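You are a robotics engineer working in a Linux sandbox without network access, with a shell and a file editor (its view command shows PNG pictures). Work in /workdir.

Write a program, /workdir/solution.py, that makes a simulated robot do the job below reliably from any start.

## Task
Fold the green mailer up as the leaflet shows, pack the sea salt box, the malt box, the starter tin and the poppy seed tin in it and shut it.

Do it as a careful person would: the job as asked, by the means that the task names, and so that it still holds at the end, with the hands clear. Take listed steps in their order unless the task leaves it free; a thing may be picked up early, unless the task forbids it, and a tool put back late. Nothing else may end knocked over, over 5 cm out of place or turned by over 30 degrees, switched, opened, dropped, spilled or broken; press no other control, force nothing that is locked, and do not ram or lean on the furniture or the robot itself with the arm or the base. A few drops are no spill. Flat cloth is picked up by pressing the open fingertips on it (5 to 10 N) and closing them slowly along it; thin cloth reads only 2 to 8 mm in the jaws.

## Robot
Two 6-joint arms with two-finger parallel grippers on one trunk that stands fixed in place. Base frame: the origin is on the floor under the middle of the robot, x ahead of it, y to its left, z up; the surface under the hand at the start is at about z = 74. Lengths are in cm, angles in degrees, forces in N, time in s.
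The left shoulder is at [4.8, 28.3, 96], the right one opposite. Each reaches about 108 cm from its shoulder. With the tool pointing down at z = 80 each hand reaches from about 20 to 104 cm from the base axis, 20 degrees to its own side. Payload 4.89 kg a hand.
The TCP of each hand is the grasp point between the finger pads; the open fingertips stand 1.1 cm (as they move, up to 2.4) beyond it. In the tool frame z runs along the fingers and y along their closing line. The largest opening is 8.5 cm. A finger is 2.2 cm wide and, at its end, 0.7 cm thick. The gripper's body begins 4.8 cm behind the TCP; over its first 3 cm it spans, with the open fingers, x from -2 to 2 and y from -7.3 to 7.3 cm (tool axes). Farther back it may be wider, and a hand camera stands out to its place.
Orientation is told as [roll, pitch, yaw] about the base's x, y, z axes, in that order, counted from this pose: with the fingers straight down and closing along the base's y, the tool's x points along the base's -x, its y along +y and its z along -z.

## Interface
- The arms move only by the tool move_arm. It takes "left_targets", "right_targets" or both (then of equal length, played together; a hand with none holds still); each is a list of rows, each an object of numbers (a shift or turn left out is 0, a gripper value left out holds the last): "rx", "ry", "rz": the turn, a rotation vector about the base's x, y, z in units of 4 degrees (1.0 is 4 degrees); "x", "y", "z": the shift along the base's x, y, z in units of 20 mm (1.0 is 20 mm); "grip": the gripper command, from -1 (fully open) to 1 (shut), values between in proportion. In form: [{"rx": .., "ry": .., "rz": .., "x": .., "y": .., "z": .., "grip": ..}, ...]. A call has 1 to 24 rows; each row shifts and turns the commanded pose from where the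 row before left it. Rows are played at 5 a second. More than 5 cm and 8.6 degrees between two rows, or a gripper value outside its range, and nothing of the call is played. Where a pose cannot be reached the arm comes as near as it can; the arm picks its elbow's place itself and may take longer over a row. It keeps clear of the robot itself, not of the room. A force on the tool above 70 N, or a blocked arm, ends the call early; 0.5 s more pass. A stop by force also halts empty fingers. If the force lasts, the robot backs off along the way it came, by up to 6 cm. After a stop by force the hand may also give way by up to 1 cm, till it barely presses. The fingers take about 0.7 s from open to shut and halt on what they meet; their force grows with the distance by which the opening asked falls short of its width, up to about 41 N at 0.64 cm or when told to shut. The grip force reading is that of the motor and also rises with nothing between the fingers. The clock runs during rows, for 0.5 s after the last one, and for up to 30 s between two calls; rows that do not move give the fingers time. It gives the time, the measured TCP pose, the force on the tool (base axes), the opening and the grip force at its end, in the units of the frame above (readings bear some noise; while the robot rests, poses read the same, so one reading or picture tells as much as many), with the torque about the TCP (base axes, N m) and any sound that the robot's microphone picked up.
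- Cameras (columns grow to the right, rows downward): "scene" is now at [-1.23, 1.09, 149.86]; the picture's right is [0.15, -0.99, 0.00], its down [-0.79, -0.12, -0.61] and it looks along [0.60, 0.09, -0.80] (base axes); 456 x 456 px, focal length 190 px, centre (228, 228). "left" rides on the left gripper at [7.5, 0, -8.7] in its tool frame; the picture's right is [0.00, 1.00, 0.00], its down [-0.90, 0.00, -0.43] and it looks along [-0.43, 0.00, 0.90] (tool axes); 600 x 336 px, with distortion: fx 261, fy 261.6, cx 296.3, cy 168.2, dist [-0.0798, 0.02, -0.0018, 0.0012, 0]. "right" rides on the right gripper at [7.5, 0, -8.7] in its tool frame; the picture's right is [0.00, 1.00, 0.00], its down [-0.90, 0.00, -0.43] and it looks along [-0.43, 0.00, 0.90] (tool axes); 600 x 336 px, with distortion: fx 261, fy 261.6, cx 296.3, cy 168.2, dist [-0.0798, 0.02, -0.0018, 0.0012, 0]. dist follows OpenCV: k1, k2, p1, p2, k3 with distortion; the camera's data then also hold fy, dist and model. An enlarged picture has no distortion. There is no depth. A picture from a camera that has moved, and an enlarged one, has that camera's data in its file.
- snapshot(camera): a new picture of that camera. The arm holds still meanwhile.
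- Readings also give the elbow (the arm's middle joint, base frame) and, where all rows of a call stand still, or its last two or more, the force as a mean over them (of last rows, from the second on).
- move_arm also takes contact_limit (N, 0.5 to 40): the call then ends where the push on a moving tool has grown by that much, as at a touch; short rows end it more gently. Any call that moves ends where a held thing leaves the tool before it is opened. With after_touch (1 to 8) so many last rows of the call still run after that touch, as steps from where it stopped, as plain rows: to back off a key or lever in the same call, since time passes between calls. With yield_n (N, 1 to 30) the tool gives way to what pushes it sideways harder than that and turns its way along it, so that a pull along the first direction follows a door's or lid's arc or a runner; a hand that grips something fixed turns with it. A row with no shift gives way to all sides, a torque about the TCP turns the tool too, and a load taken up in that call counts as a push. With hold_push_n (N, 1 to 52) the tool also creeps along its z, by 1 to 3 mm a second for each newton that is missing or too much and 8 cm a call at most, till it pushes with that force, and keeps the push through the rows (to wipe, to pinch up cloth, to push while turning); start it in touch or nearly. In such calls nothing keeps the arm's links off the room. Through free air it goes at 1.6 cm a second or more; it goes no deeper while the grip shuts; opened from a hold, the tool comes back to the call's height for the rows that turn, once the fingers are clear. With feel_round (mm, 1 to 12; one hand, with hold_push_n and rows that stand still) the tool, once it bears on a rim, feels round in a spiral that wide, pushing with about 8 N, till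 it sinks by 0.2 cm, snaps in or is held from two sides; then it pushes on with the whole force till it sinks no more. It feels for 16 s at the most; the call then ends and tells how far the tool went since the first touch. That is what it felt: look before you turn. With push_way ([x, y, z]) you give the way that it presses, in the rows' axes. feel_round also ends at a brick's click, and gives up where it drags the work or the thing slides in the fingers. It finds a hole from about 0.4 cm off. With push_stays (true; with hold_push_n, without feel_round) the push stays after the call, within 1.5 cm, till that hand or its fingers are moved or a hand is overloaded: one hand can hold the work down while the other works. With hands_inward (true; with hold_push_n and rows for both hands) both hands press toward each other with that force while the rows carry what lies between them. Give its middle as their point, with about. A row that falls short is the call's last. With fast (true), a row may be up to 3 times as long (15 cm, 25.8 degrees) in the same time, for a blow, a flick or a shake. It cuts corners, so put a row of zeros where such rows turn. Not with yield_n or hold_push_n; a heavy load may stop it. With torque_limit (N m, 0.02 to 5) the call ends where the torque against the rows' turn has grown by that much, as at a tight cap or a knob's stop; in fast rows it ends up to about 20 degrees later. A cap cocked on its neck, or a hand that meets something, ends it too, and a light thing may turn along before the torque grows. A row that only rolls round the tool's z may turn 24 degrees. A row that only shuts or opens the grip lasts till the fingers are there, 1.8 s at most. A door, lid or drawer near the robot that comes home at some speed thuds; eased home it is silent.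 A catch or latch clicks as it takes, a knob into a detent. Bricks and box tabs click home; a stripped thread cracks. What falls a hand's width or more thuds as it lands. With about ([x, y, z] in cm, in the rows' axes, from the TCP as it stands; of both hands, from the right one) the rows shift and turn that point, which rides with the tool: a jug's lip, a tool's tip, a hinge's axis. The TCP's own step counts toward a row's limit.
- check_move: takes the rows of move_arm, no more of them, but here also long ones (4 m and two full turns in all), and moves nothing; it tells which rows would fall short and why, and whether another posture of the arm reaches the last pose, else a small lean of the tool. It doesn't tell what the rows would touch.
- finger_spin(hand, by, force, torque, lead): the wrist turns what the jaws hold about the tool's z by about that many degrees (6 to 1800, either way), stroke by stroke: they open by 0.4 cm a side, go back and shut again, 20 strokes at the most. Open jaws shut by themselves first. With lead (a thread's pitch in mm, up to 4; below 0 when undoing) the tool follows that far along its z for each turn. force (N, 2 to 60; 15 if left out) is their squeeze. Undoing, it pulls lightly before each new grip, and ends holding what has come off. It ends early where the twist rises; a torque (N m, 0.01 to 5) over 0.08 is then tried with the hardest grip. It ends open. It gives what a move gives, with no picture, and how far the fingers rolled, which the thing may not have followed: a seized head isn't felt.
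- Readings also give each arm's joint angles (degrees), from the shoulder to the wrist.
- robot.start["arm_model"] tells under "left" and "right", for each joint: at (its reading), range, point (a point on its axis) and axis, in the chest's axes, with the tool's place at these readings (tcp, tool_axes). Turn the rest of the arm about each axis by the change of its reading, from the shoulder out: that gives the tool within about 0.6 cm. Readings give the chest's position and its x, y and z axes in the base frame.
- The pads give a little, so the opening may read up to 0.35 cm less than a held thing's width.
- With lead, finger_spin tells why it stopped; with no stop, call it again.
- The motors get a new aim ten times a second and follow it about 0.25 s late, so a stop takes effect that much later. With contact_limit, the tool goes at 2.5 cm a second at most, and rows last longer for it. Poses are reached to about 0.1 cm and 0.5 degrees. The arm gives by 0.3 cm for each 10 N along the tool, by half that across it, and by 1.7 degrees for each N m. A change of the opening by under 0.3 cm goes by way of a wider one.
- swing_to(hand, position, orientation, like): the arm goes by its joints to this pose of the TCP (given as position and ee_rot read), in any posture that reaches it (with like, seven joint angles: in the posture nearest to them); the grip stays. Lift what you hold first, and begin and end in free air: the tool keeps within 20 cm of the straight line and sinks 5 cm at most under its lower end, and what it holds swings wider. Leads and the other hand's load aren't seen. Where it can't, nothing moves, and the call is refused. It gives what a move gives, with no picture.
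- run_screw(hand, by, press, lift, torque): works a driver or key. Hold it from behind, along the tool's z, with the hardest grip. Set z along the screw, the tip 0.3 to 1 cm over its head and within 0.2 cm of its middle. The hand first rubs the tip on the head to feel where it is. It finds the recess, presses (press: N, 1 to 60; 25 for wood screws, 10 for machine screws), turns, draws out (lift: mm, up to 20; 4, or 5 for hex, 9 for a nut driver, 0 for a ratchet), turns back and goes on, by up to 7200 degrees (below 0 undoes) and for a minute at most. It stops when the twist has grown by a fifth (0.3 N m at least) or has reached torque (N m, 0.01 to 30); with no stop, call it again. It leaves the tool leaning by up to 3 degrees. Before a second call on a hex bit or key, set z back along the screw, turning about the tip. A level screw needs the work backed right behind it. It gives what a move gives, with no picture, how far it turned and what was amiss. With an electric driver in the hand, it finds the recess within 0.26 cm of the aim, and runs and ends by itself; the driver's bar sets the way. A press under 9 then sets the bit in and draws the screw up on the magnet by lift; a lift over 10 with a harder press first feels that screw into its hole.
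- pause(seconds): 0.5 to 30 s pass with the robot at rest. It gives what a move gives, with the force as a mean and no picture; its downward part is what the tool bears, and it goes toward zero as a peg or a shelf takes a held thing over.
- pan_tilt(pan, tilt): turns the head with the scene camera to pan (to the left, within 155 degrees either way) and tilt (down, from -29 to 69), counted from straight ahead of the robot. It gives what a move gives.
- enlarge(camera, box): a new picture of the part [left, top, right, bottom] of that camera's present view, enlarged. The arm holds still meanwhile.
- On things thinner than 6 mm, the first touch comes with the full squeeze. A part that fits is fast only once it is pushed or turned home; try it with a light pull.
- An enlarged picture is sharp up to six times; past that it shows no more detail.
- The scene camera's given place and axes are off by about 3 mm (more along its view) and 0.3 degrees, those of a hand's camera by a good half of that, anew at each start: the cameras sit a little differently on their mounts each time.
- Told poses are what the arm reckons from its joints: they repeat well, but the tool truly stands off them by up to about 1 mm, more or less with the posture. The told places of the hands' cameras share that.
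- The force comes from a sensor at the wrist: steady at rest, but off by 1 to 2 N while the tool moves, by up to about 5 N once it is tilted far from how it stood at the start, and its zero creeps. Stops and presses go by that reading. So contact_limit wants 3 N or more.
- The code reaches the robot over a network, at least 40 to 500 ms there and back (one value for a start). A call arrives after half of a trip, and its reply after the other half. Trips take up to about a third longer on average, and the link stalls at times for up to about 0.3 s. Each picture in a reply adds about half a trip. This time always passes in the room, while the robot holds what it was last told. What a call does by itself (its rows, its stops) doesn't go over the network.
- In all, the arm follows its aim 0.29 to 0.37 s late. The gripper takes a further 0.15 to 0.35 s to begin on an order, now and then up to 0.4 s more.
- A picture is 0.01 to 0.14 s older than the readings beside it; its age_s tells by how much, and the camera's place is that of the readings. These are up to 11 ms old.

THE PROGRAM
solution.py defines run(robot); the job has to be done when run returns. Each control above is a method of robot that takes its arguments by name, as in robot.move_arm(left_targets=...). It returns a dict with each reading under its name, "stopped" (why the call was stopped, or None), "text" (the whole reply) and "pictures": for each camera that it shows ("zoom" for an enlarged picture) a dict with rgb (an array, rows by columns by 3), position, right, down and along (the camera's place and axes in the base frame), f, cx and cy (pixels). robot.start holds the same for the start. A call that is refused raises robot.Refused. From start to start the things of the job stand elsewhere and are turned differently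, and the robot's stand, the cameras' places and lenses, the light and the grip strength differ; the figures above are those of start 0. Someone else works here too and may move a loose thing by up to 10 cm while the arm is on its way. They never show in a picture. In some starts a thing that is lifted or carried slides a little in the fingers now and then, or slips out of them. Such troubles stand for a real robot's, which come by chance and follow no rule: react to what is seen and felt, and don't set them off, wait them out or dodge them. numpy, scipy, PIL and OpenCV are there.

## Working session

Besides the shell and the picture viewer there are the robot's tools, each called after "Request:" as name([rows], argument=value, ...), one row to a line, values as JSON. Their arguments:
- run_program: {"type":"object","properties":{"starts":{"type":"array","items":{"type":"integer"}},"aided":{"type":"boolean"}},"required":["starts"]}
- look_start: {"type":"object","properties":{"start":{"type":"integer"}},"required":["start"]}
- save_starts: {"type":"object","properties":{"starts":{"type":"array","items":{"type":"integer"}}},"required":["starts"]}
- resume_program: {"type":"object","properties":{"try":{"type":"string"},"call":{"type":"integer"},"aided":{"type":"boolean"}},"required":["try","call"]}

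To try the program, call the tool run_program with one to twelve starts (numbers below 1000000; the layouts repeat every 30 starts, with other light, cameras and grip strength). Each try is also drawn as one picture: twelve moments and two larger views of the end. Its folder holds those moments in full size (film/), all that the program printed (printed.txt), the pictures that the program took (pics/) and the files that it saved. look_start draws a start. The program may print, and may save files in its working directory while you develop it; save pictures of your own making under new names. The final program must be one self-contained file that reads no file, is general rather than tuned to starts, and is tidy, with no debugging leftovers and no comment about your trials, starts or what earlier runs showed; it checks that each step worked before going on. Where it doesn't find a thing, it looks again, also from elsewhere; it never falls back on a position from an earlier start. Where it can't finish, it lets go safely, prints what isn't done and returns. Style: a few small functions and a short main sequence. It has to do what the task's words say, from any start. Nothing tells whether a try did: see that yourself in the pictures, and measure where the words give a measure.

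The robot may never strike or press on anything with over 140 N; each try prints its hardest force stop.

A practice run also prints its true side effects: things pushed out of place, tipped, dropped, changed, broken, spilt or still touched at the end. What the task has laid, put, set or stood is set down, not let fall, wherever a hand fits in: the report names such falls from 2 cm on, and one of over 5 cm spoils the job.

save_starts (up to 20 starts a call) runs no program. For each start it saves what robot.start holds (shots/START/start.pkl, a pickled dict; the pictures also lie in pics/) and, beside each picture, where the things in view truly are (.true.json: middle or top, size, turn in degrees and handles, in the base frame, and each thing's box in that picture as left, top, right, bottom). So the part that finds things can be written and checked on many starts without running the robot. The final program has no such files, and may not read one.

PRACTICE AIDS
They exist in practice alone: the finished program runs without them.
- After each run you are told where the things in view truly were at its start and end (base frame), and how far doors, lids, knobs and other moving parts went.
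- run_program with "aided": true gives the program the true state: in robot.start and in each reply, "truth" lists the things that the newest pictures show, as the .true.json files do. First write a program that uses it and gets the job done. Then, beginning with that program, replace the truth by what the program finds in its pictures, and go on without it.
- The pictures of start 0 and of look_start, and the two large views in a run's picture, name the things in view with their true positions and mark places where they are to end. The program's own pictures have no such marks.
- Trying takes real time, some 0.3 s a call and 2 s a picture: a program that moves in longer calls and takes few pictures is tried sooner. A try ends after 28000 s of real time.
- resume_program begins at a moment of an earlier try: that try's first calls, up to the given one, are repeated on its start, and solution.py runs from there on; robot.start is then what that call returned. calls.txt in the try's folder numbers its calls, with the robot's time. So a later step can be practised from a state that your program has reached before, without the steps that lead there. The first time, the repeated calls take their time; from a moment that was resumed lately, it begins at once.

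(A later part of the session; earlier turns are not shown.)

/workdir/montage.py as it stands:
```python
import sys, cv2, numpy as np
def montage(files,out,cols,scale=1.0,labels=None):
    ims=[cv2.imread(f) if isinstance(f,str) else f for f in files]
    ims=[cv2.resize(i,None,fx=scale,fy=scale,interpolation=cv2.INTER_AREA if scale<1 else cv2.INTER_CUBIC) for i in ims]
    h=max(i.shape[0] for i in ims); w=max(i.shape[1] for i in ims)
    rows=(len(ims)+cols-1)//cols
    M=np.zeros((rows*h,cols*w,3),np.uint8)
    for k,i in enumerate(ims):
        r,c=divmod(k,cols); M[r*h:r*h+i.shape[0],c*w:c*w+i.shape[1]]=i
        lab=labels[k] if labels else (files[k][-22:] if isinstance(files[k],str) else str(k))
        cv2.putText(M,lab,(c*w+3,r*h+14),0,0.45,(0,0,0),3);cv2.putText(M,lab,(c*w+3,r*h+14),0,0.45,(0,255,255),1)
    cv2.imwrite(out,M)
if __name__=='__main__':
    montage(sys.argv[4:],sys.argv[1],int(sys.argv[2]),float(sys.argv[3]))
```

View /workdir/m_702.png

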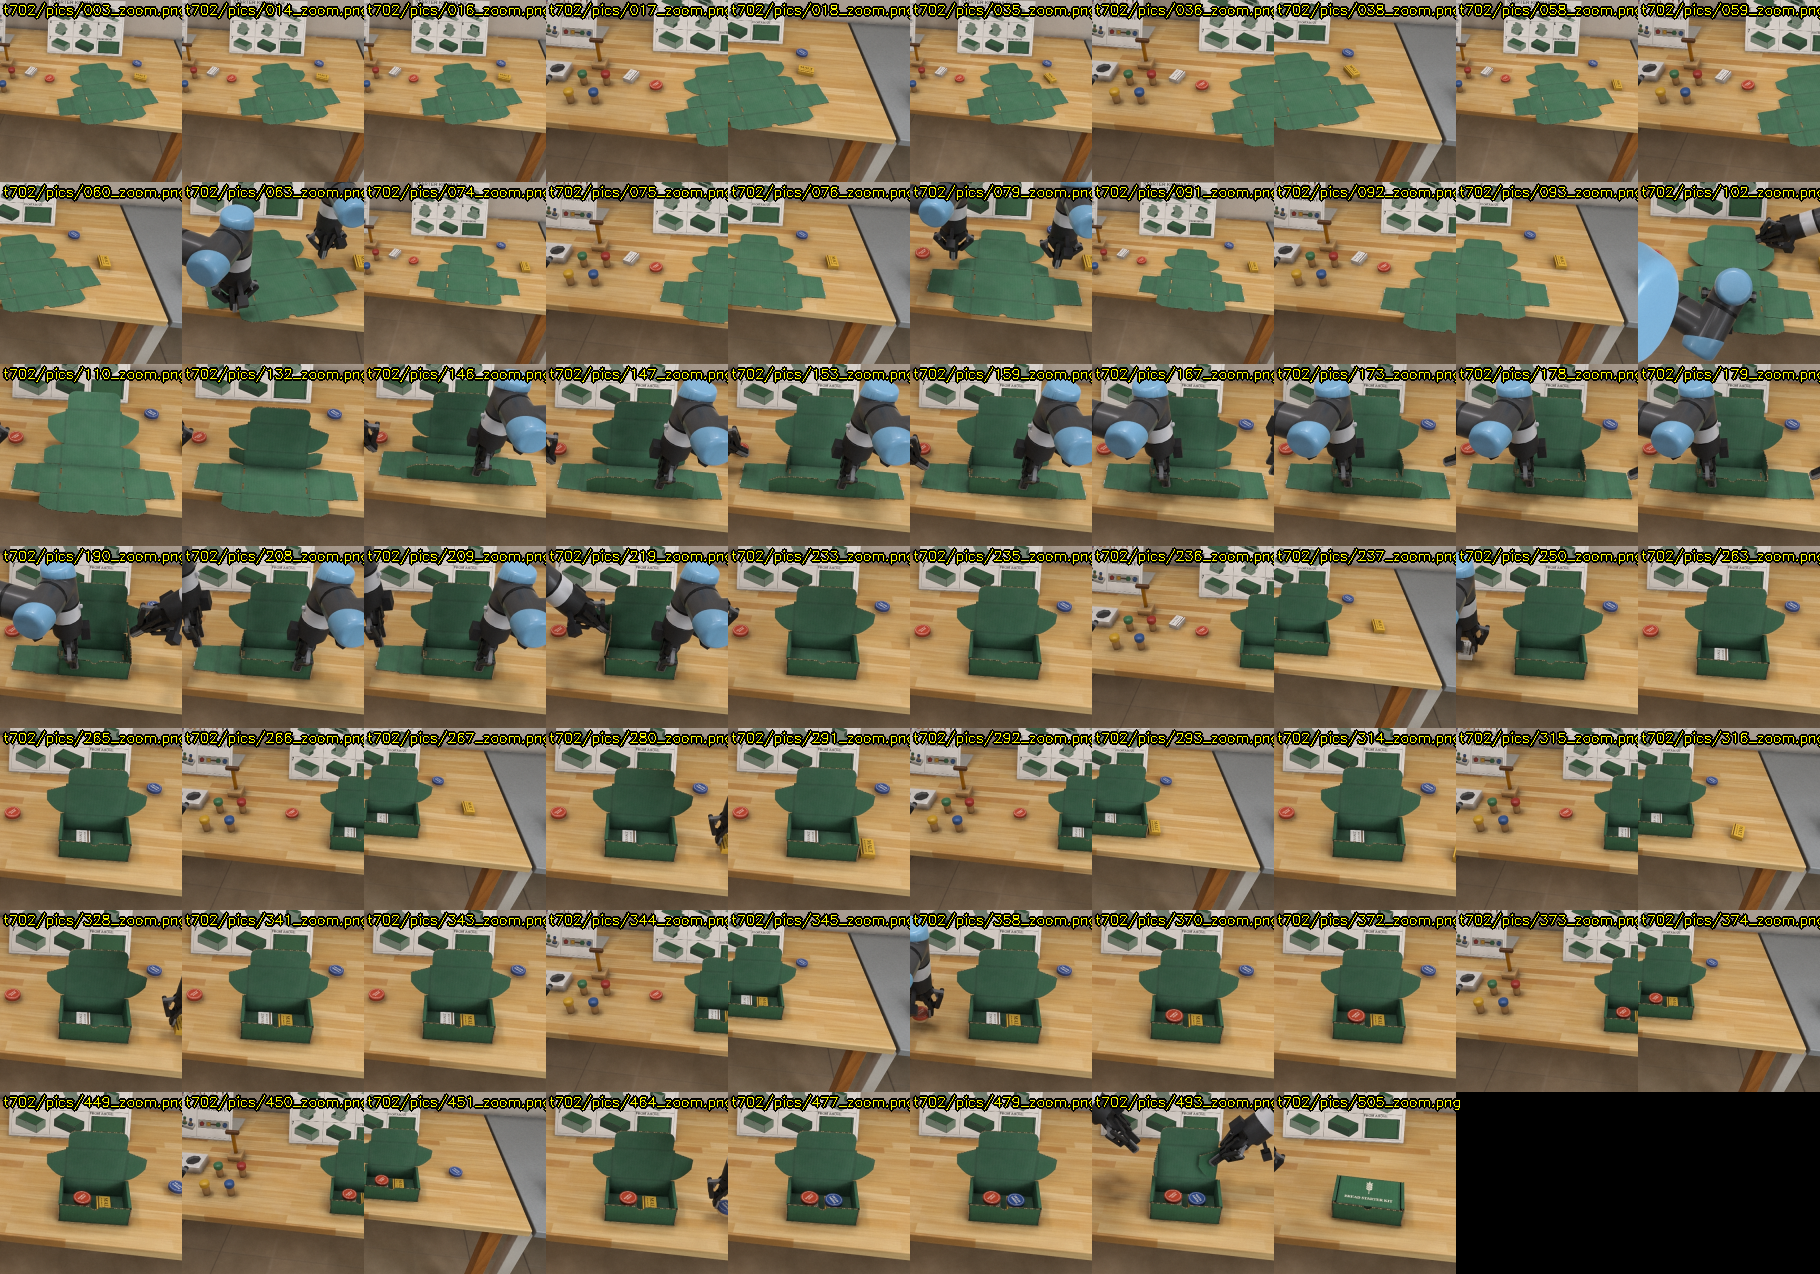

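View /workdir/m_667.png

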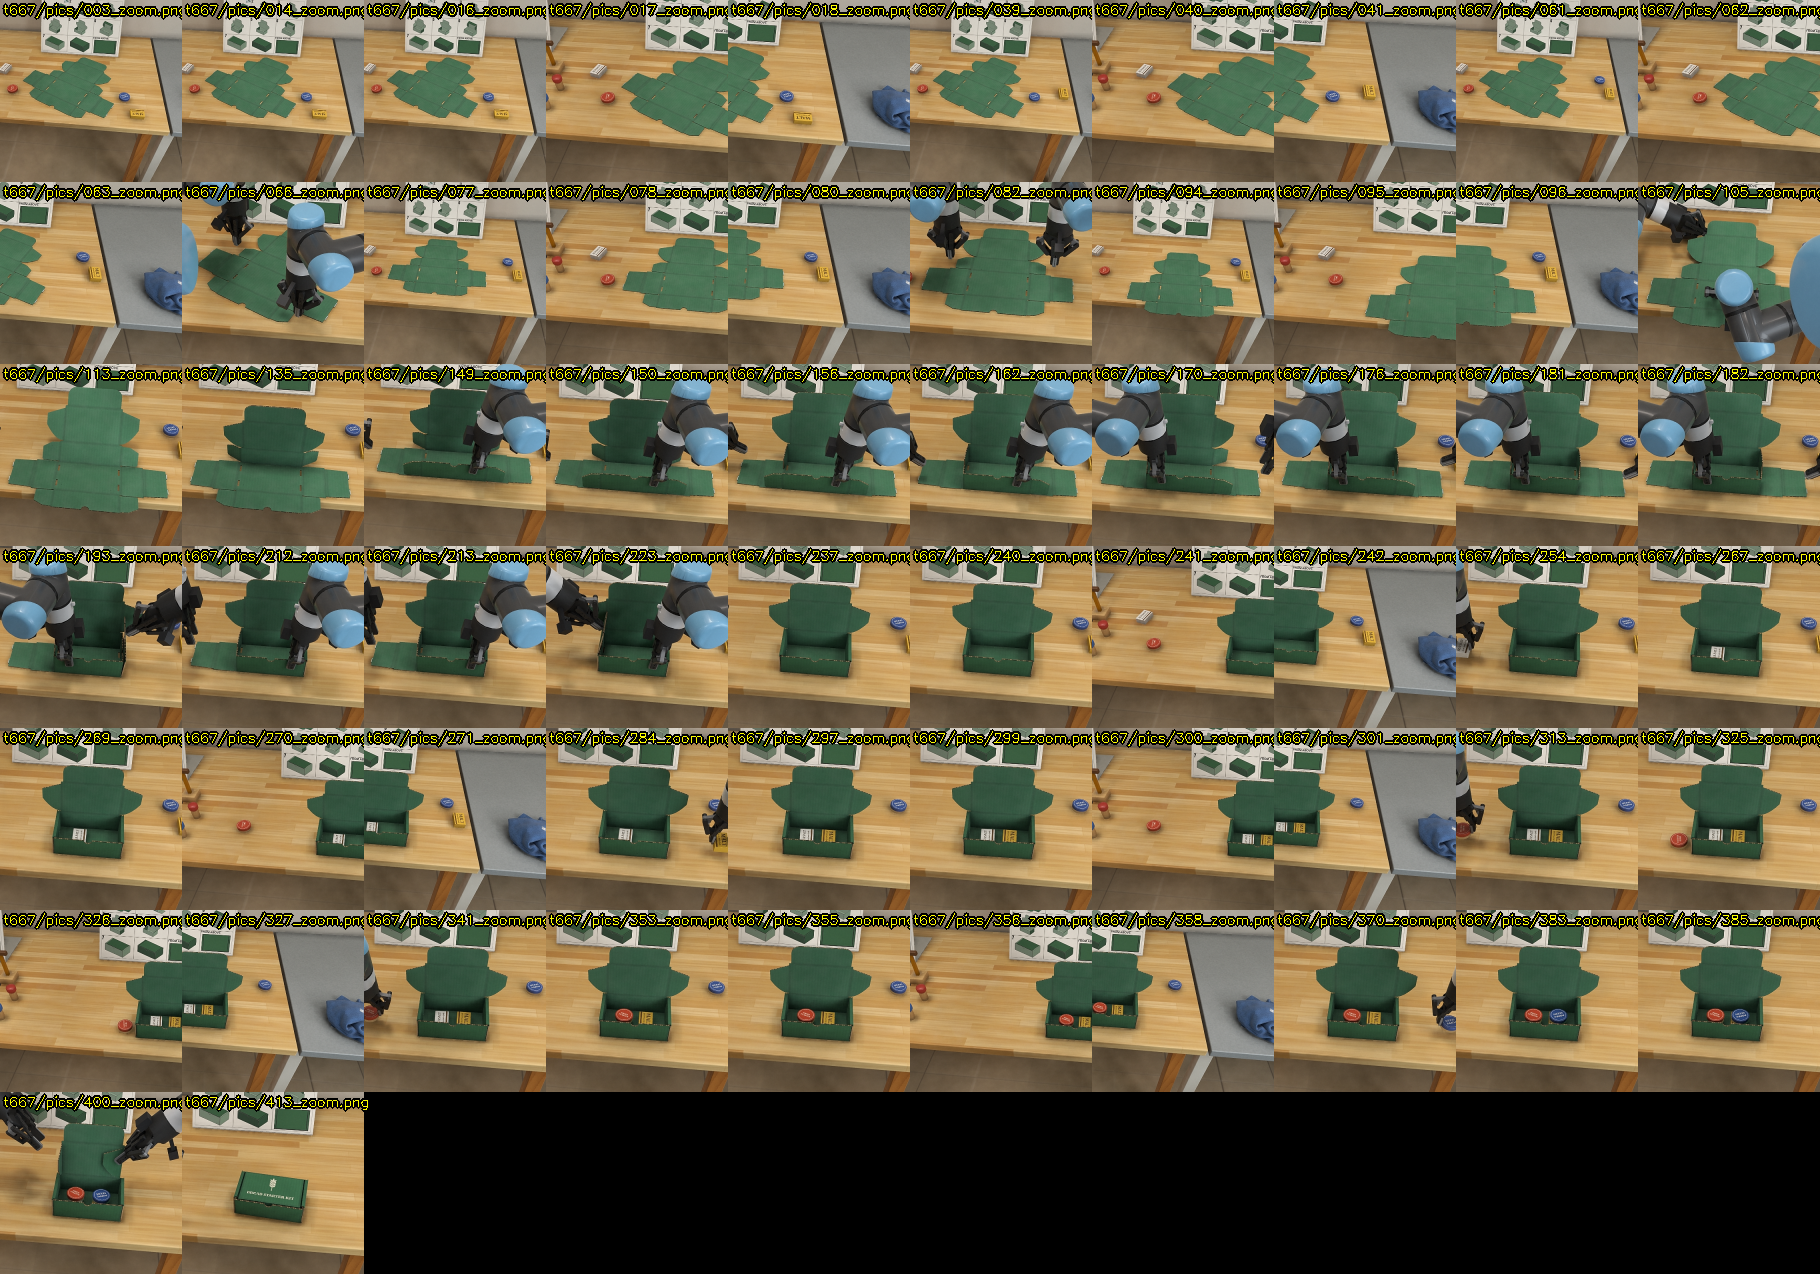

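```bash
cd /workdir; for d in runs/123_*; do echo ${d#runs/123_start}; ls $d/pics/*.png | xargs -n1 basename | sed 's/.png//; s/_zoom/z/; s/_left/L/; s/_right/R/; s/_scene/S/; s/^[0-9]*//' | tr -d '\n'; echo; done; sed -n '/^def pick_up/,/^def side_of/p' solution.py | head -90; grep -n "^CARRY_HEIGHT\|^GRIP_HEIGHT" solution.py; sed -n '250,265p' runs/123_start702/calls.txt
```

```text
625
LRSSzRRzzzzzzzzzzzzzzzzzzzzzzzzzzzzzzzLLzLzzzzRRzRzzzzLLzLzzzzRRzRzzzzR
632
LRSSzLLzzzzRRzzzzzzzzzzzzzzzzzzzzzzzzzzLLzLzzzzRRRzRzzzzLLzLzzzzRRzRzzzzR
639
LRSSzLLzzzzRRzzzzzzzzzzzzzzzzzzzzzzzzzzzzzzLLzLzzzzRRzRzzzzLLzLzzzzRRzRzzzzR
646
LRSSzRRzzzzLLzzzzzzzzzzzzzzzzzzzzzzzzzzLLzLzzzzRRzRzzzzLLzLzzzzRRzRzzzzR
653
LRSSzRRzzzzRRzzzzzzzzzzzzzzzzzzzzzzzzzzzzzzLLLzLzzzzRRzRzzzzLLzLzzzzRRzRzzzzR
660
LRSSzLLzzzzLLzzzzzzzzzzzzzzzzzzzzzzzzzzzzzzLLzLzzzzRRzRzzzzLLzLzzzzRRzRzzzzR
667
LRSSzLLzzzzRRzzzRRzzzzzzzzzzzzzzzzzzzzzzzzzzzzzzLLzLzzzzRRzRzzzzLLzLLzzzLLzLzzzzRRzRzzzzR
674
LRSSzLLzzzzRRzzzzzzzzzzzzzzzzzzzzzzzzzzLLLzzzLLzLzzzzRRzRzzzzLLzLzzzzRRzRzzzzR
681
LRSSzRRzzzzLLLLzzzzzzzzzzzzzzzzzzzzzzzzzzzzzzLLzLzzzzRRzRzzzzLLzLzzzzRRzRzzzzR
688
LRSSzRRzzzzRRzzzzzzzzzzzzzzzzzzzzzzzzzzLLzLzzzzRRRzRzzzzLLzLzzzzRRzRzzzzR
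695
LRSSzLLzzzzRRzzzzzzzzzzzzzzzzzzzzzzzzzzLLzLzzzzRRzRzzzzLLzLzzzzRRzRzzzzR
702
LRSSzRRzzzzRRzzzRRzzzzzzzzzzzzzzzzzzzzzzzzzzzzzzLLzLzzzzRRzRRzzzRRzzzRRzRzzzzLLzLzzzzRRzzzRRzRzzzzR
def pick_up(job, side, name):
    """Grip a thing after a close look at it. Returns the grasp, or None if it was not gripped."""
    height, been_near = 9, False
    for _ in range(6):
        good = job.goods[name]
        grasp = choose_grasp(job, side, good)
        if grasp is None:
            return None
        bearing, lean, width = grasp
        axes = leaning(bearing, lean)
        travel(job, side, [grip_point(job, good, lean) - height * axes[:, 2], axes, width + 2.2])
        seen = find_good(job.look_from(side), name, good.centre[2] - good.size[2] / 2, good.centre, 14)
        if seen is None and height == 9:
            return None
        job.goods[name], been_near = seen or good, been_near or height < 9
        if been_near and seen and np.linalg.norm(seen.centre - good.centre) < 0.7:
            break
        height = 3.8 if seen else 9
    else:
        return None
    point = grip_point(job, seen, lean)
    job.go(side, [point - 2.5 * axes[:, 2], point], 0.6, contact_limit=6)
    if job.tip(side)[2] < point[2] + 0.4:
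        job.grip(side, 0)
        if abs(job.width(side) - width + 0.15) < 0.5:
            return grasp
        job.grip(side, width + 2.2)
    job.go(side, [job.drawn_back(side, 9)])
    return None


def holds(job, side, width):
    return job.width(side) > width - 1


def put_down(job, side, point, width):
    """Lower what the hand still holds till it stands, let go and draw back."""
    if holds(job, side, width):
        job.go(side, [point - (0, 0, 0.7)], 0.3, carrying=True, contact_limit=4)
        job.grip(side, width + 0.6, yielding=True)
        job.go(side, [job.drawn_back(side, 9)])


def free_spot(job, side, name, needed):
    """The nearest place to set a thing down, away from the area that is needed."""
    others = [hull(on_grid(good.corners)) for key, good in job.goods.items() if key != name]
    room = np.min([distance_to(needed) - 5, distance_to(~job.bare) - 5, distance_to(job.tall) - 8.5,
                   distance_to(draw(GRID.shape, others)) - 6, 90 - GRID[..., 0],
                   side * job.to_mailer(GRID)[..., 0] - 15], axis=0)
    way = np.linalg.norm((GRID - job.goods[name].centre)[..., :2], axis=-1)
    best = (np.minimum(room, 0.5) - way / 40).argmax()
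    check(room.flat[best] > -2.5, f'there is no room to set the {name} aside')
    return job.to_mailer(GRID.reshape(-1, 3)[best] + (0, 0, TABLE))


def set_aside(job, side, name, grasp, needed):
    """Put the held thing down on free table, a box with its long side toward the robot."""
    _, lean, width = grasp
    good, spot = job.goods[name], free_spot(job, side, name, needed) + (0, 0, GRIP_HEIGHT)
    bearing = -90 + 70 * side if width > good.size[1] else -90
    travel(job, side, [spot + (0, 0, 2.5), leaning(bearing, lean), 0], carrying=True)
    put_down(job, side, job.tip(side) * (1, 1, 0) + (0, 0, GRIP_HEIGHT), width)


# ---------------------------------------------------------------- sliding the blank into place

OVERHANG = 7.0   # from the middle of the base to the table's edge, when the folding begins
DRAW_IN = 5.0    # how far the mailer is moved on to the table once its front wall stands
FOLDED = 19, 20, 8   # the room that the folded mailer and the hands take: half width, half depth and middle v
FRONT_CORNER = {side: vec(14 * side, -5.55, 0) for side in HAND}
BACK_CORNER = {side: vec(14 * side, 5.55, 0) for side in HAND}
FLAP_CORNER = {side: vec(8.2 * side, 21.5, 0) for side in HAND}


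def pivot(mailer):
    """The middle of the smallest circle round the flat blank."""
    return vec(mailer['x'], mailer['y'], TABLE) + turn(z=mailer['yaw']) @ (0, 4.6, 0)


def blank_about(point, yaw):
    x, y, _ = point - turn(z=yaw) @ (0, 4.6, 0)
    return {'x': x, 'y': y, 'z': TABLE, 'yaw': yaw}


def corner_point(blank, corner, offset=(1.4, 1.1)):
    """Where a fingertip stands in one of the blank's inner corners, in the robot's frame."""
    return vec(blank['x'], blank['y'], TABLE) + turn(z=blank['yaw']) @ (corner + np.sign(corner) * (*offset, 0))


def stroke(blank, shift, spin):
648:GRIP_HEIGHT = 0.55
649:CARRY_HEIGHT = 3.5
250 457.9 s move_arm
251 458.0 s enlarge
252 458.2 s enlarge
253 458.3 s enlarge
254 458.7 s check_move
255 464.2 s move_arm
256 466.4 s move_arm
257 467.5 s move_arm
258 467.5 s snapshot
259 467.7 s check_move
260 468.9 s move_arm
261 470.0 s move_arm
262 470.0 s snapshot
263 472.4 s move_arm
264 474.5 s move_arm
265 480.0 s move_arm
```

```bash
cd /workdir; python3 montage.py m_slips.png 4 0.9 runs/123_start702/pics/{280_zoom,285_right,291_zoom,299_right}.png runs/123_start667/pics/{313_zoom,319_left,325_zoom,332_left}.png
```

```text
(no output)
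```

View /workdir/m_slips.png

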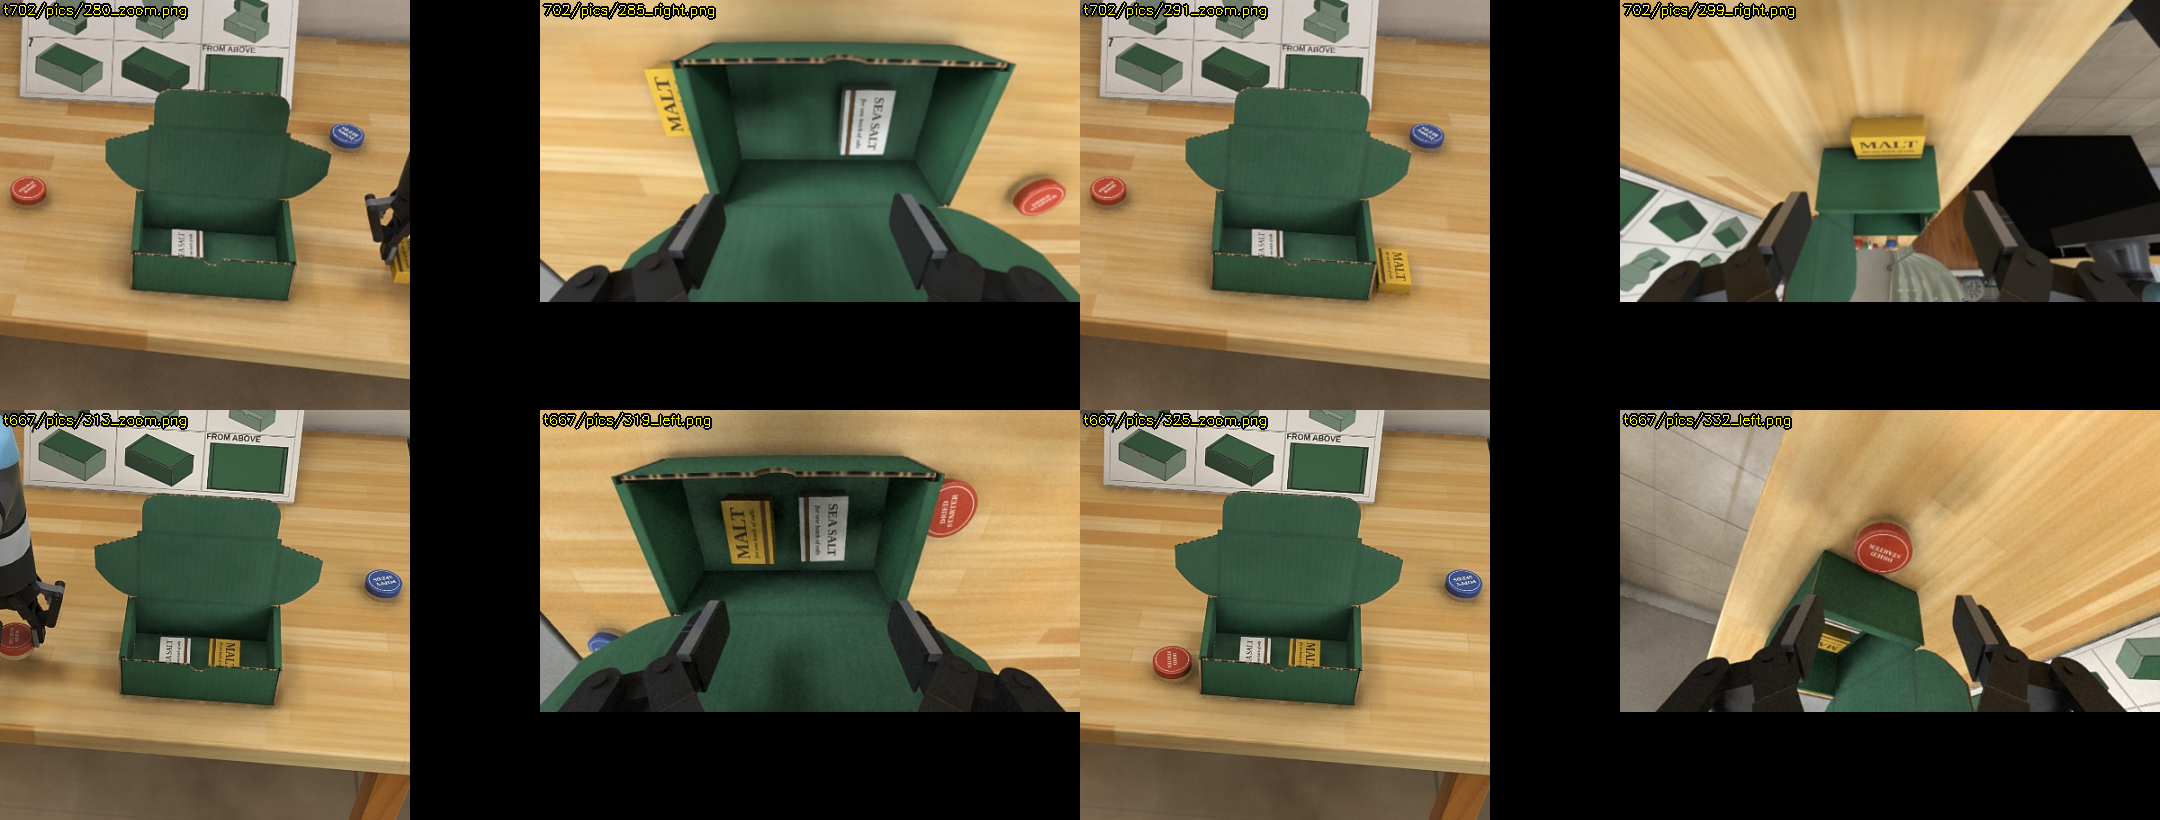

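```bash
cd /workdir; A=$(ls runs/123_start674/pics/*.png | sort | sed -n '37,49p'); B=$(ls runs/123_start681/pics/*.png | sort | sed -n '9,19p'); C=$(ls runs/123_start702/pics/*.png | sort | sed -n '82,90p'); python3 montage.py m_extra.png 7 0.5 $A $B $C; for f in $A $B $C; do basename $f; done | tr '\n' ' '; echo; sed -n '195,222p' runs/123_start674/calls.txt | tr '\n' ';'; echo; sed -n '14,45p' runs/123_start681/calls.txt | tr '\n' ';'
```

```text
206_zoom.png 207_zoom.png 208_zoom.png 213_left.png 217_left.png 221_left.png 231_zoom.png 232_zoom.png 233_zoom.png 237_left.png 242_left.png 246_zoom.png 256_left.png 016_zoom.png 017_zoom.png 018_zoom.png 024_left.png 028_left.png 033_left.png 038_left.png 048_zoom.png 049_zoom.png 051_zoom.png 053_zoom.png 370_zoom.png 372_zoom.png 373_zoom.png 374_zoom.png 408_right.png 440_right.png 449_zoom.png 450_zoom.png 451_zoom.png 
195 443.1 s check_move;196 447.1 s move_arm;197 448.5 s move_arm;198 448.9 s snapshot;199 449.5 s check_move;200 450.9 s move_arm;201 452.4 s move_arm;202 452.8 s snapshot;203 455.6 s move_arm;204 457.9 s move_arm;205 461.4 s move_arm;206 461.8 s enlarge;207 465.1 s move_arm;208 470.6 s move_arm;209 472.8 s move_arm;210 474.6 s move_arm;211 476.3 s move_arm;212 477.5 s move_arm;213 479.6 s move_arm;214 481.0 s move_arm;215 481.5 s snapshot;216 486.4 s move_arm;217 488.6 s move_arm;218 489.0 s enlarge;219 490.8 s move_arm;220 491.1 s enlarge;221 491.8 s enlarge;222 492.3 s enlarge;
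14 27.8 s enlarge;15 28.3 s enlarge;16 30.5 s check_move;17 35.4 s move_arm;18 36.8 s move_arm;19 37.1 s snapshot;20 37.6 s check_move;21 38.9 s move_arm;22 40.4 s move_arm;23 40.7 s snapshot;24 41.2 s check_move;25 42.5 s move_arm;26 43.8 s move_arm;27 44.1 s snapshot;28 44.7 s check_move;29 46.2 s move_arm;30 47.5 s move_arm;31 47.8 s snapshot;32 50.5 s move_arm;33 52.7 s move_arm;34 54.6 s move_arm;35 57.7 s move_arm;36 59.4 s move_arm;37 60.9 s move_arm;38 63.8 s move_arm;39 64.1 s enlarge;40 65.7 s enlarge;41 66.1 s enlarge;42 70.5 s move_arm;43 70.8 s enlarge;44 72.7 s move_arm;45 75.2 s move_arm;
```

View /workdir/m_extra.png

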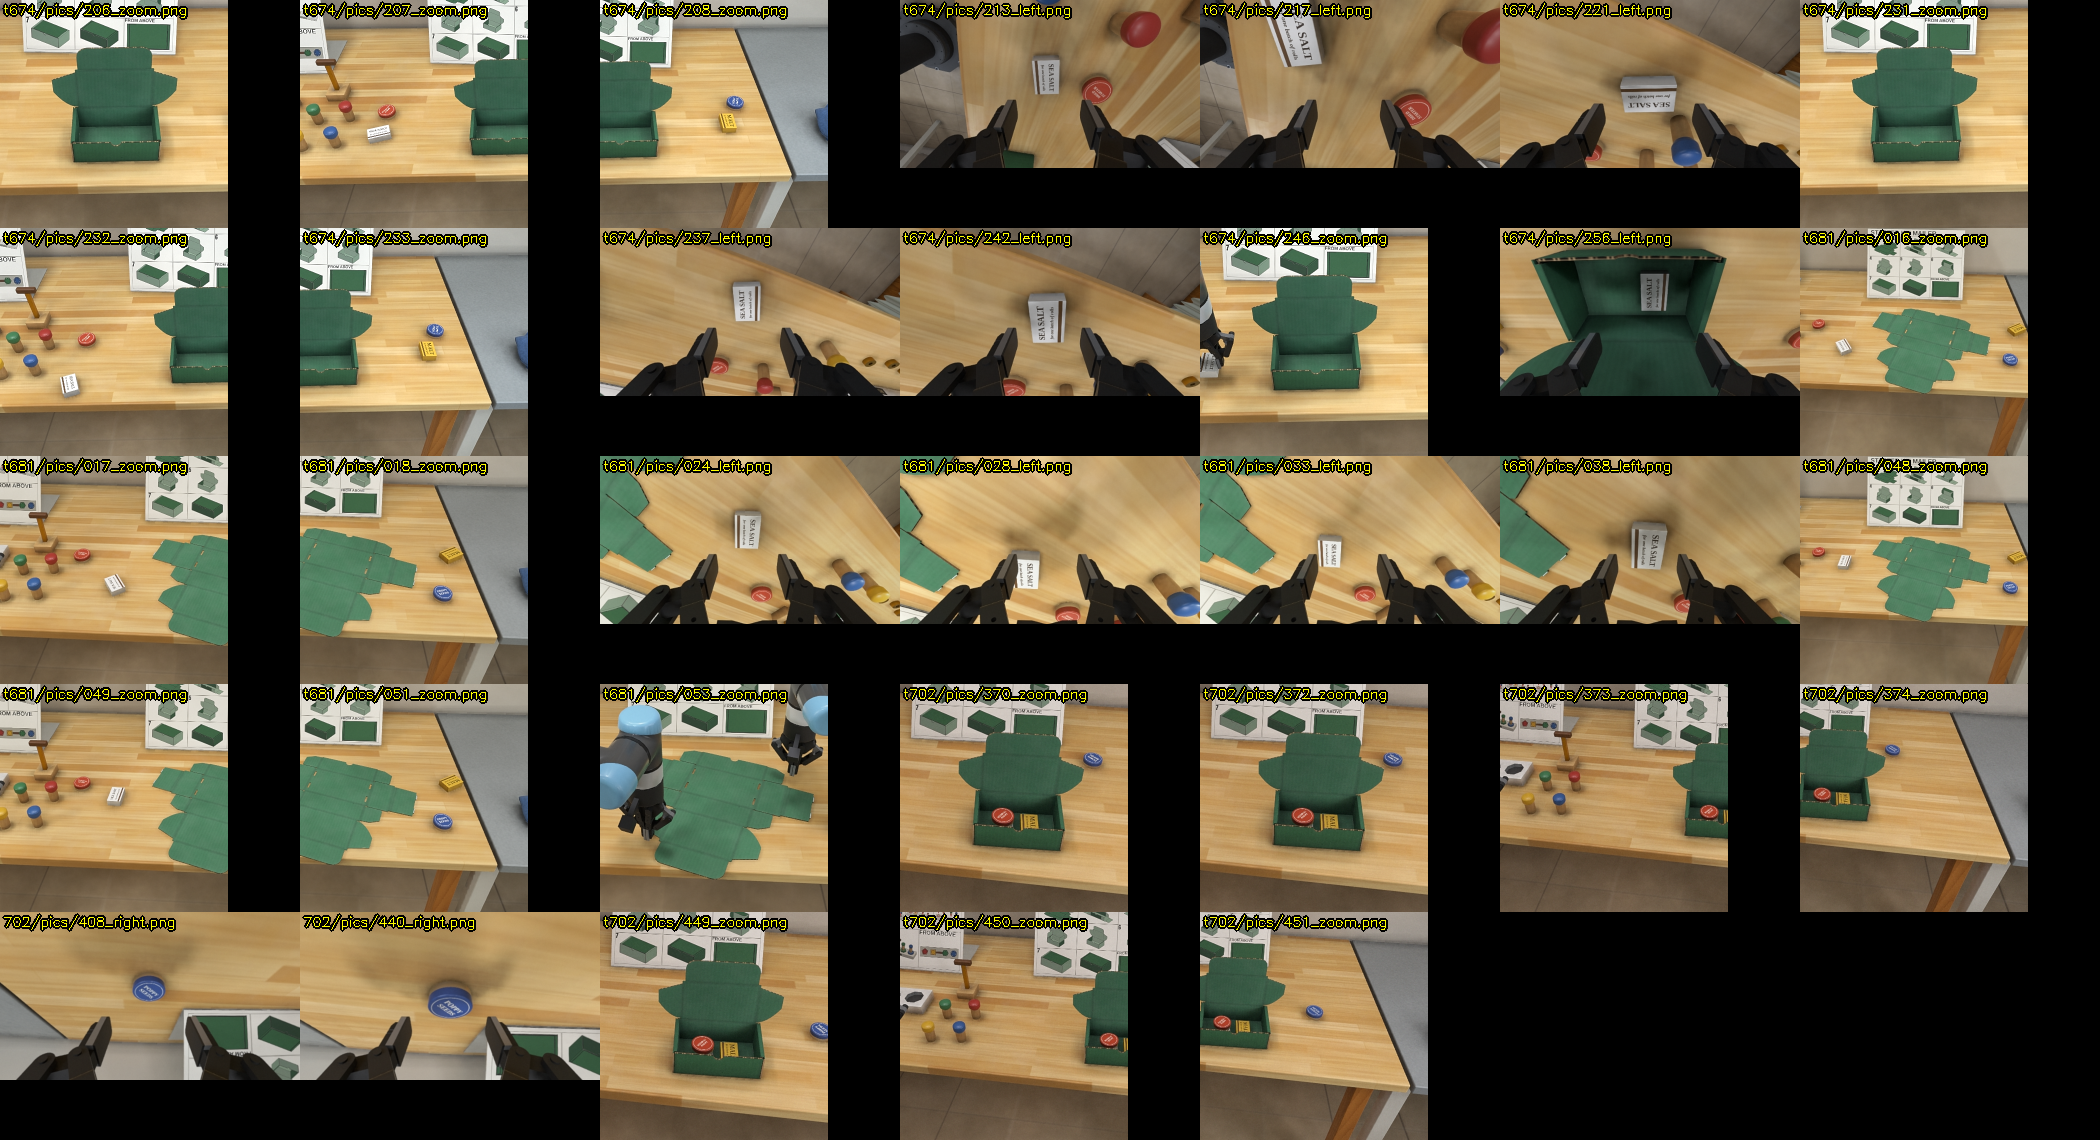

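```bash
cd /workdir; echo; cat mk.sh; echo; cat main_std.py; echo; cat pdev.py
```

```text
#!/bin/sh
cat p1_base.py p2_see.py p3_place.py p4_fold.py p5_pack.py p6_shut.py p7_main.py "$@" > solution.py

def run(robot):
    steps(Job(Spy(robot)))


# ================================================================ development only
import functools, pickle, builtins
def print(*a, **k):
    with open('log.txt', 'a') as f: builtins.print(*a, **k, file=f)
    if 'TROUBLE' in str(a) or 'ALL DONE' in str(a): builtins.print(*a)
def _f(a, n=1): return '[' + ' '.join(f'{x:.{n}f}' for x in np.ravel(a)) + ']'
TRUTH = {}
_ab = lambda n: 'LID' if n == 'lid' else ''.join(w[0] for w in n.split()).upper()
class Spy:
    def __init__(s, r): s.r = r; s.start = r.start; s.Refused = r.Refused; s.n = 0; s.clock = 0
    def __getattr__(s, k):
        def call(**kw):
            out = getattr(s.r, k)(**kw); s.n += 1; s.clock = out.get('clock', s.clock)
            for t in out.get('truth') or []: TRUTH[t['name'].replace('green mailer ', '')] = t
            if k == 'move_arm' and ('short' in out['text'] or 'reach' in out['text']): print('   text:', [l[:260] for l in out['text'].split('\n') if 'short' in l or 'reach' in l])
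            st = out.get('stopped')
            if st and 'as much as was asked' not in st: print('   stop:', st.replace('; the commanded pose is now the measured one', '')[:150])
            return out
        return call
def say(job, tag, *more):
    print(f'{job.robot.clock:.0f}s #{job.robot.n}', tag, *more)
def hands(job):
    return ' '.join(f"{HAND[s][0]}{_f(job.tip(s, True))} F{_f(vec(*job.reply[HAND[s] + '_wrist_force']) @ job.axes, 0)} w{job.width(s):.1f}" for s in HAND)
def truth(job):
    m = TRUTH.get('green mailer')
    if not m or not job.mailer: return ''
    e = (vec(job.mailer['x'], job.mailer['y'], 0) - m['centre']) @ job.axes
    return f"err {_f(e[:2], 2)} {wrap(job.mailer['yaw'] - m['yaw']):.1f} | " + ' '.join(f"{_ab(n)}={t['now']:.0f}" for n, t in sorted(TRUTH.items()) if 'now' in t and abs(t['now']) > 1.5 and 'stamp' not in n)
def pose_of(m): return _f([m['x'], m['y'], m['yaw']])
def after(name, text):
    f = globals().get(name)
    if f is None: return
    def g(job, *a, **k):
        r = f(job, *a, **k); t = text(job, r, *a)
        if t is not None: say(job, name, t)
        return r
    globals()[name] = g
def good_err(job, n):
    g = job.goods[n]; t = TRUTH.get(n)
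    return f"{n[:4]}{_f(g.centre[:2], 0)}m{g.misfit:.2f}" + (f" e{_f((g.centre - t['centre'])[:2])}" if t else '') + ('!' if g.size[2] > 2 else '')
after('calibrate', lambda j, r: f"edge {_f(j.edge, 2)} corr {_f(j.correction[0] @ (75, 0, 0) + j.correction[1] - (75, 0, 0), 2)}")
after('choose_goal', lambda j, r: pose_of(r) + ' from ' + pose_of(j.mailer) + ' ' + truth(j) + ' '.join(good_err(j, n) for n in j.goods))
after('slide_blank', lambda j, r, c, p: f"{_f(np.array(c)[:, :2], 0)} from {pose_of(j.mailer)} to {pose_of(p[-1])} {hands(j)} {j.reply['stopped'] and 'STOPPED'}")
after('pick_up', lambda j, r, s, n: f"{r and _f(r)} w{j.width(s):.2f} {good_err(j, n)}")
after('put_down', lambda j, r, s, p, w: f"{r} {_f(p)}")
after('place_blank', lambda j, r: pose_of(j.mailer) + ' ' + truth(j))
def _nm(k): return k if isinstance(k, str) else 'LR'[k[1] > 0] + _ab(k[0])
def _true(keys):
    full = lambda k: {'back': 'back wall', 'front': 'front wall', 'flap': 'tuck flap'}.get(k, k) if isinstance(k, str) else HAND[k[1]] + ' ' + {'outer': 'outer wall', 'wing': 'lid wing'}.get(k[0], k[0])
    return [TRUTH.get(full(k), {}).get('now', np.nan) for k in keys]
def _err(job):
    m = TRUTH.get('green mailer')
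    if not m: return pose_of(job.mailer)
    e = (vec(job.mailer['x'], job.mailer['y'], 0) - m['centre']) @ job.axes
    return f"{pose_of(job.mailer)} e{_f(e[:2])}{wrap(job.mailer['yaw'] - m['yaw']):.0f}"
after('observe', lambda j, r, *k: _err(j) + ''.join(f' {_nm(a)}={b:.0f}/{c:.0f}' for a, b, c in zip(k, r, _true(k))))
after('press_tabs_home', lambda j, r, s: f'clicks {j.clicks}')
after('sprung_open', lambda j, r, *a: f'{r} ' + truth(j))
after('hand_over', lambda j, r, s: save(j, f'hand{s}'))
after('choose_slot', lambda j, r, *a: _f(r))
after('find_in_tray', lambda j, r, s, n: r and f"{_f(j.to_mailer(r.centre))} m{r.misfit:.2f} " + (f"e{_f(r.centre - TRUTH[n]['centre'])}" if n in TRUTH else ''))
after('lid_gap', lambda j, r: f'{r:.2f} ' + truth(j))
def save(job, tag):
    d = {k: v for k, v in job.__dict__.items() if k not in ('robot', 'reply')}
    d['head'] = job.head.__dict__; d['goods'] = {n: g.__dict__ for n, g in job.goods.items()}
    pickle.dump(d, open(f'job_{tag}.pkl', 'wb')); say(job, 'SAVED', tag)
def restore(robot, path):
    def obj(c, d): o = c.__new__(c); o.__dict__.update(d); return o
    job = obj(Job, pickle.load(open(path, 'rb'))); job.robot = Spy(robot); job.reply = robot.start; job.__dict__.setdefault('packed', []); job.__dict__.setdefault('gains', dict.fromkeys(('scene', 'left', 'right'), np.ones(3)))
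    job.head = obj(Picture, job.head); job.goods = {n: obj(Good, g) for n, g in job.goods.items()}
    return job
NAMES = [f.__name__ for f, _ in STEPS.values()]
TIMES = {f.__name__: n for f, n in STEPS.values()}
def steps(job, first='calibrate', last='shut_lid'):
    for name in NAMES[NAMES.index(first):NAMES.index(last) + 1]:
        def step(job):
            try: globals()[name](job)
            except (Trouble, job.robot.Refused) as t:
                say(job, 'TROUBLE', name, t, hands(job)); job.look(job.to_robot(vec(0, 5, 4)), 26); print(truth(job)); raise
        if attempt(job, step, TIMES[name]): return
        save(job, name)
    inside = [n[:4] + _f(job.to_mailer(vec(*TRUTH[n]['centre']))) for n in COLOURS if n in TRUTH]
    print('ALL DONE', truth(job), *inside)
def peek(job, tag, *only):
    old = dict(TRUTH); job.look(job.to_robot(vec(0, 2, 6)), 24); m = TRUTH['green mailer']
    o = ' '.join(f"{_ab(n)}={t['now']:.1f}" + '?' * (t is old.get(n)) for n, t in sorted(TRUTH.items()) if 'now' in t and (_ab(n) in only or not only and abs(t['now']) > 1.5))
    _, v, z = (vec(*TRUTH.get('lid', m)['centre']) - m['centre']) @ turn(z=m['yaw'])
    say(job, tag, _f(job.to_mailer(vec(*m['centre']))), f"{wrap(m['yaw'] - job.mailer['yaw']):.0f} bw{np.degrees(np.arctan2(z, v - 5.4)):.1f}", o, hands(job), job.clicks or '')
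def dump(): builtins.print(open('log.txt').read())
def rebase(job, opening, pose=None):
    job.opening = dict(zip((-1, 1), opening)); job.sync()
    if pose: job.mailer.update(zip(POSE, pose)); job.take_frame(job.mailer)
after('draw_from_walls', lambda j, r, *a: f"{_f(j.to_mailer(r.centre))} {_f(r.size)}")
after('pinch', lambda j, r, s, t: f"w{j.width(s):.2f} g{j.squeeze(s):.0f}")
```

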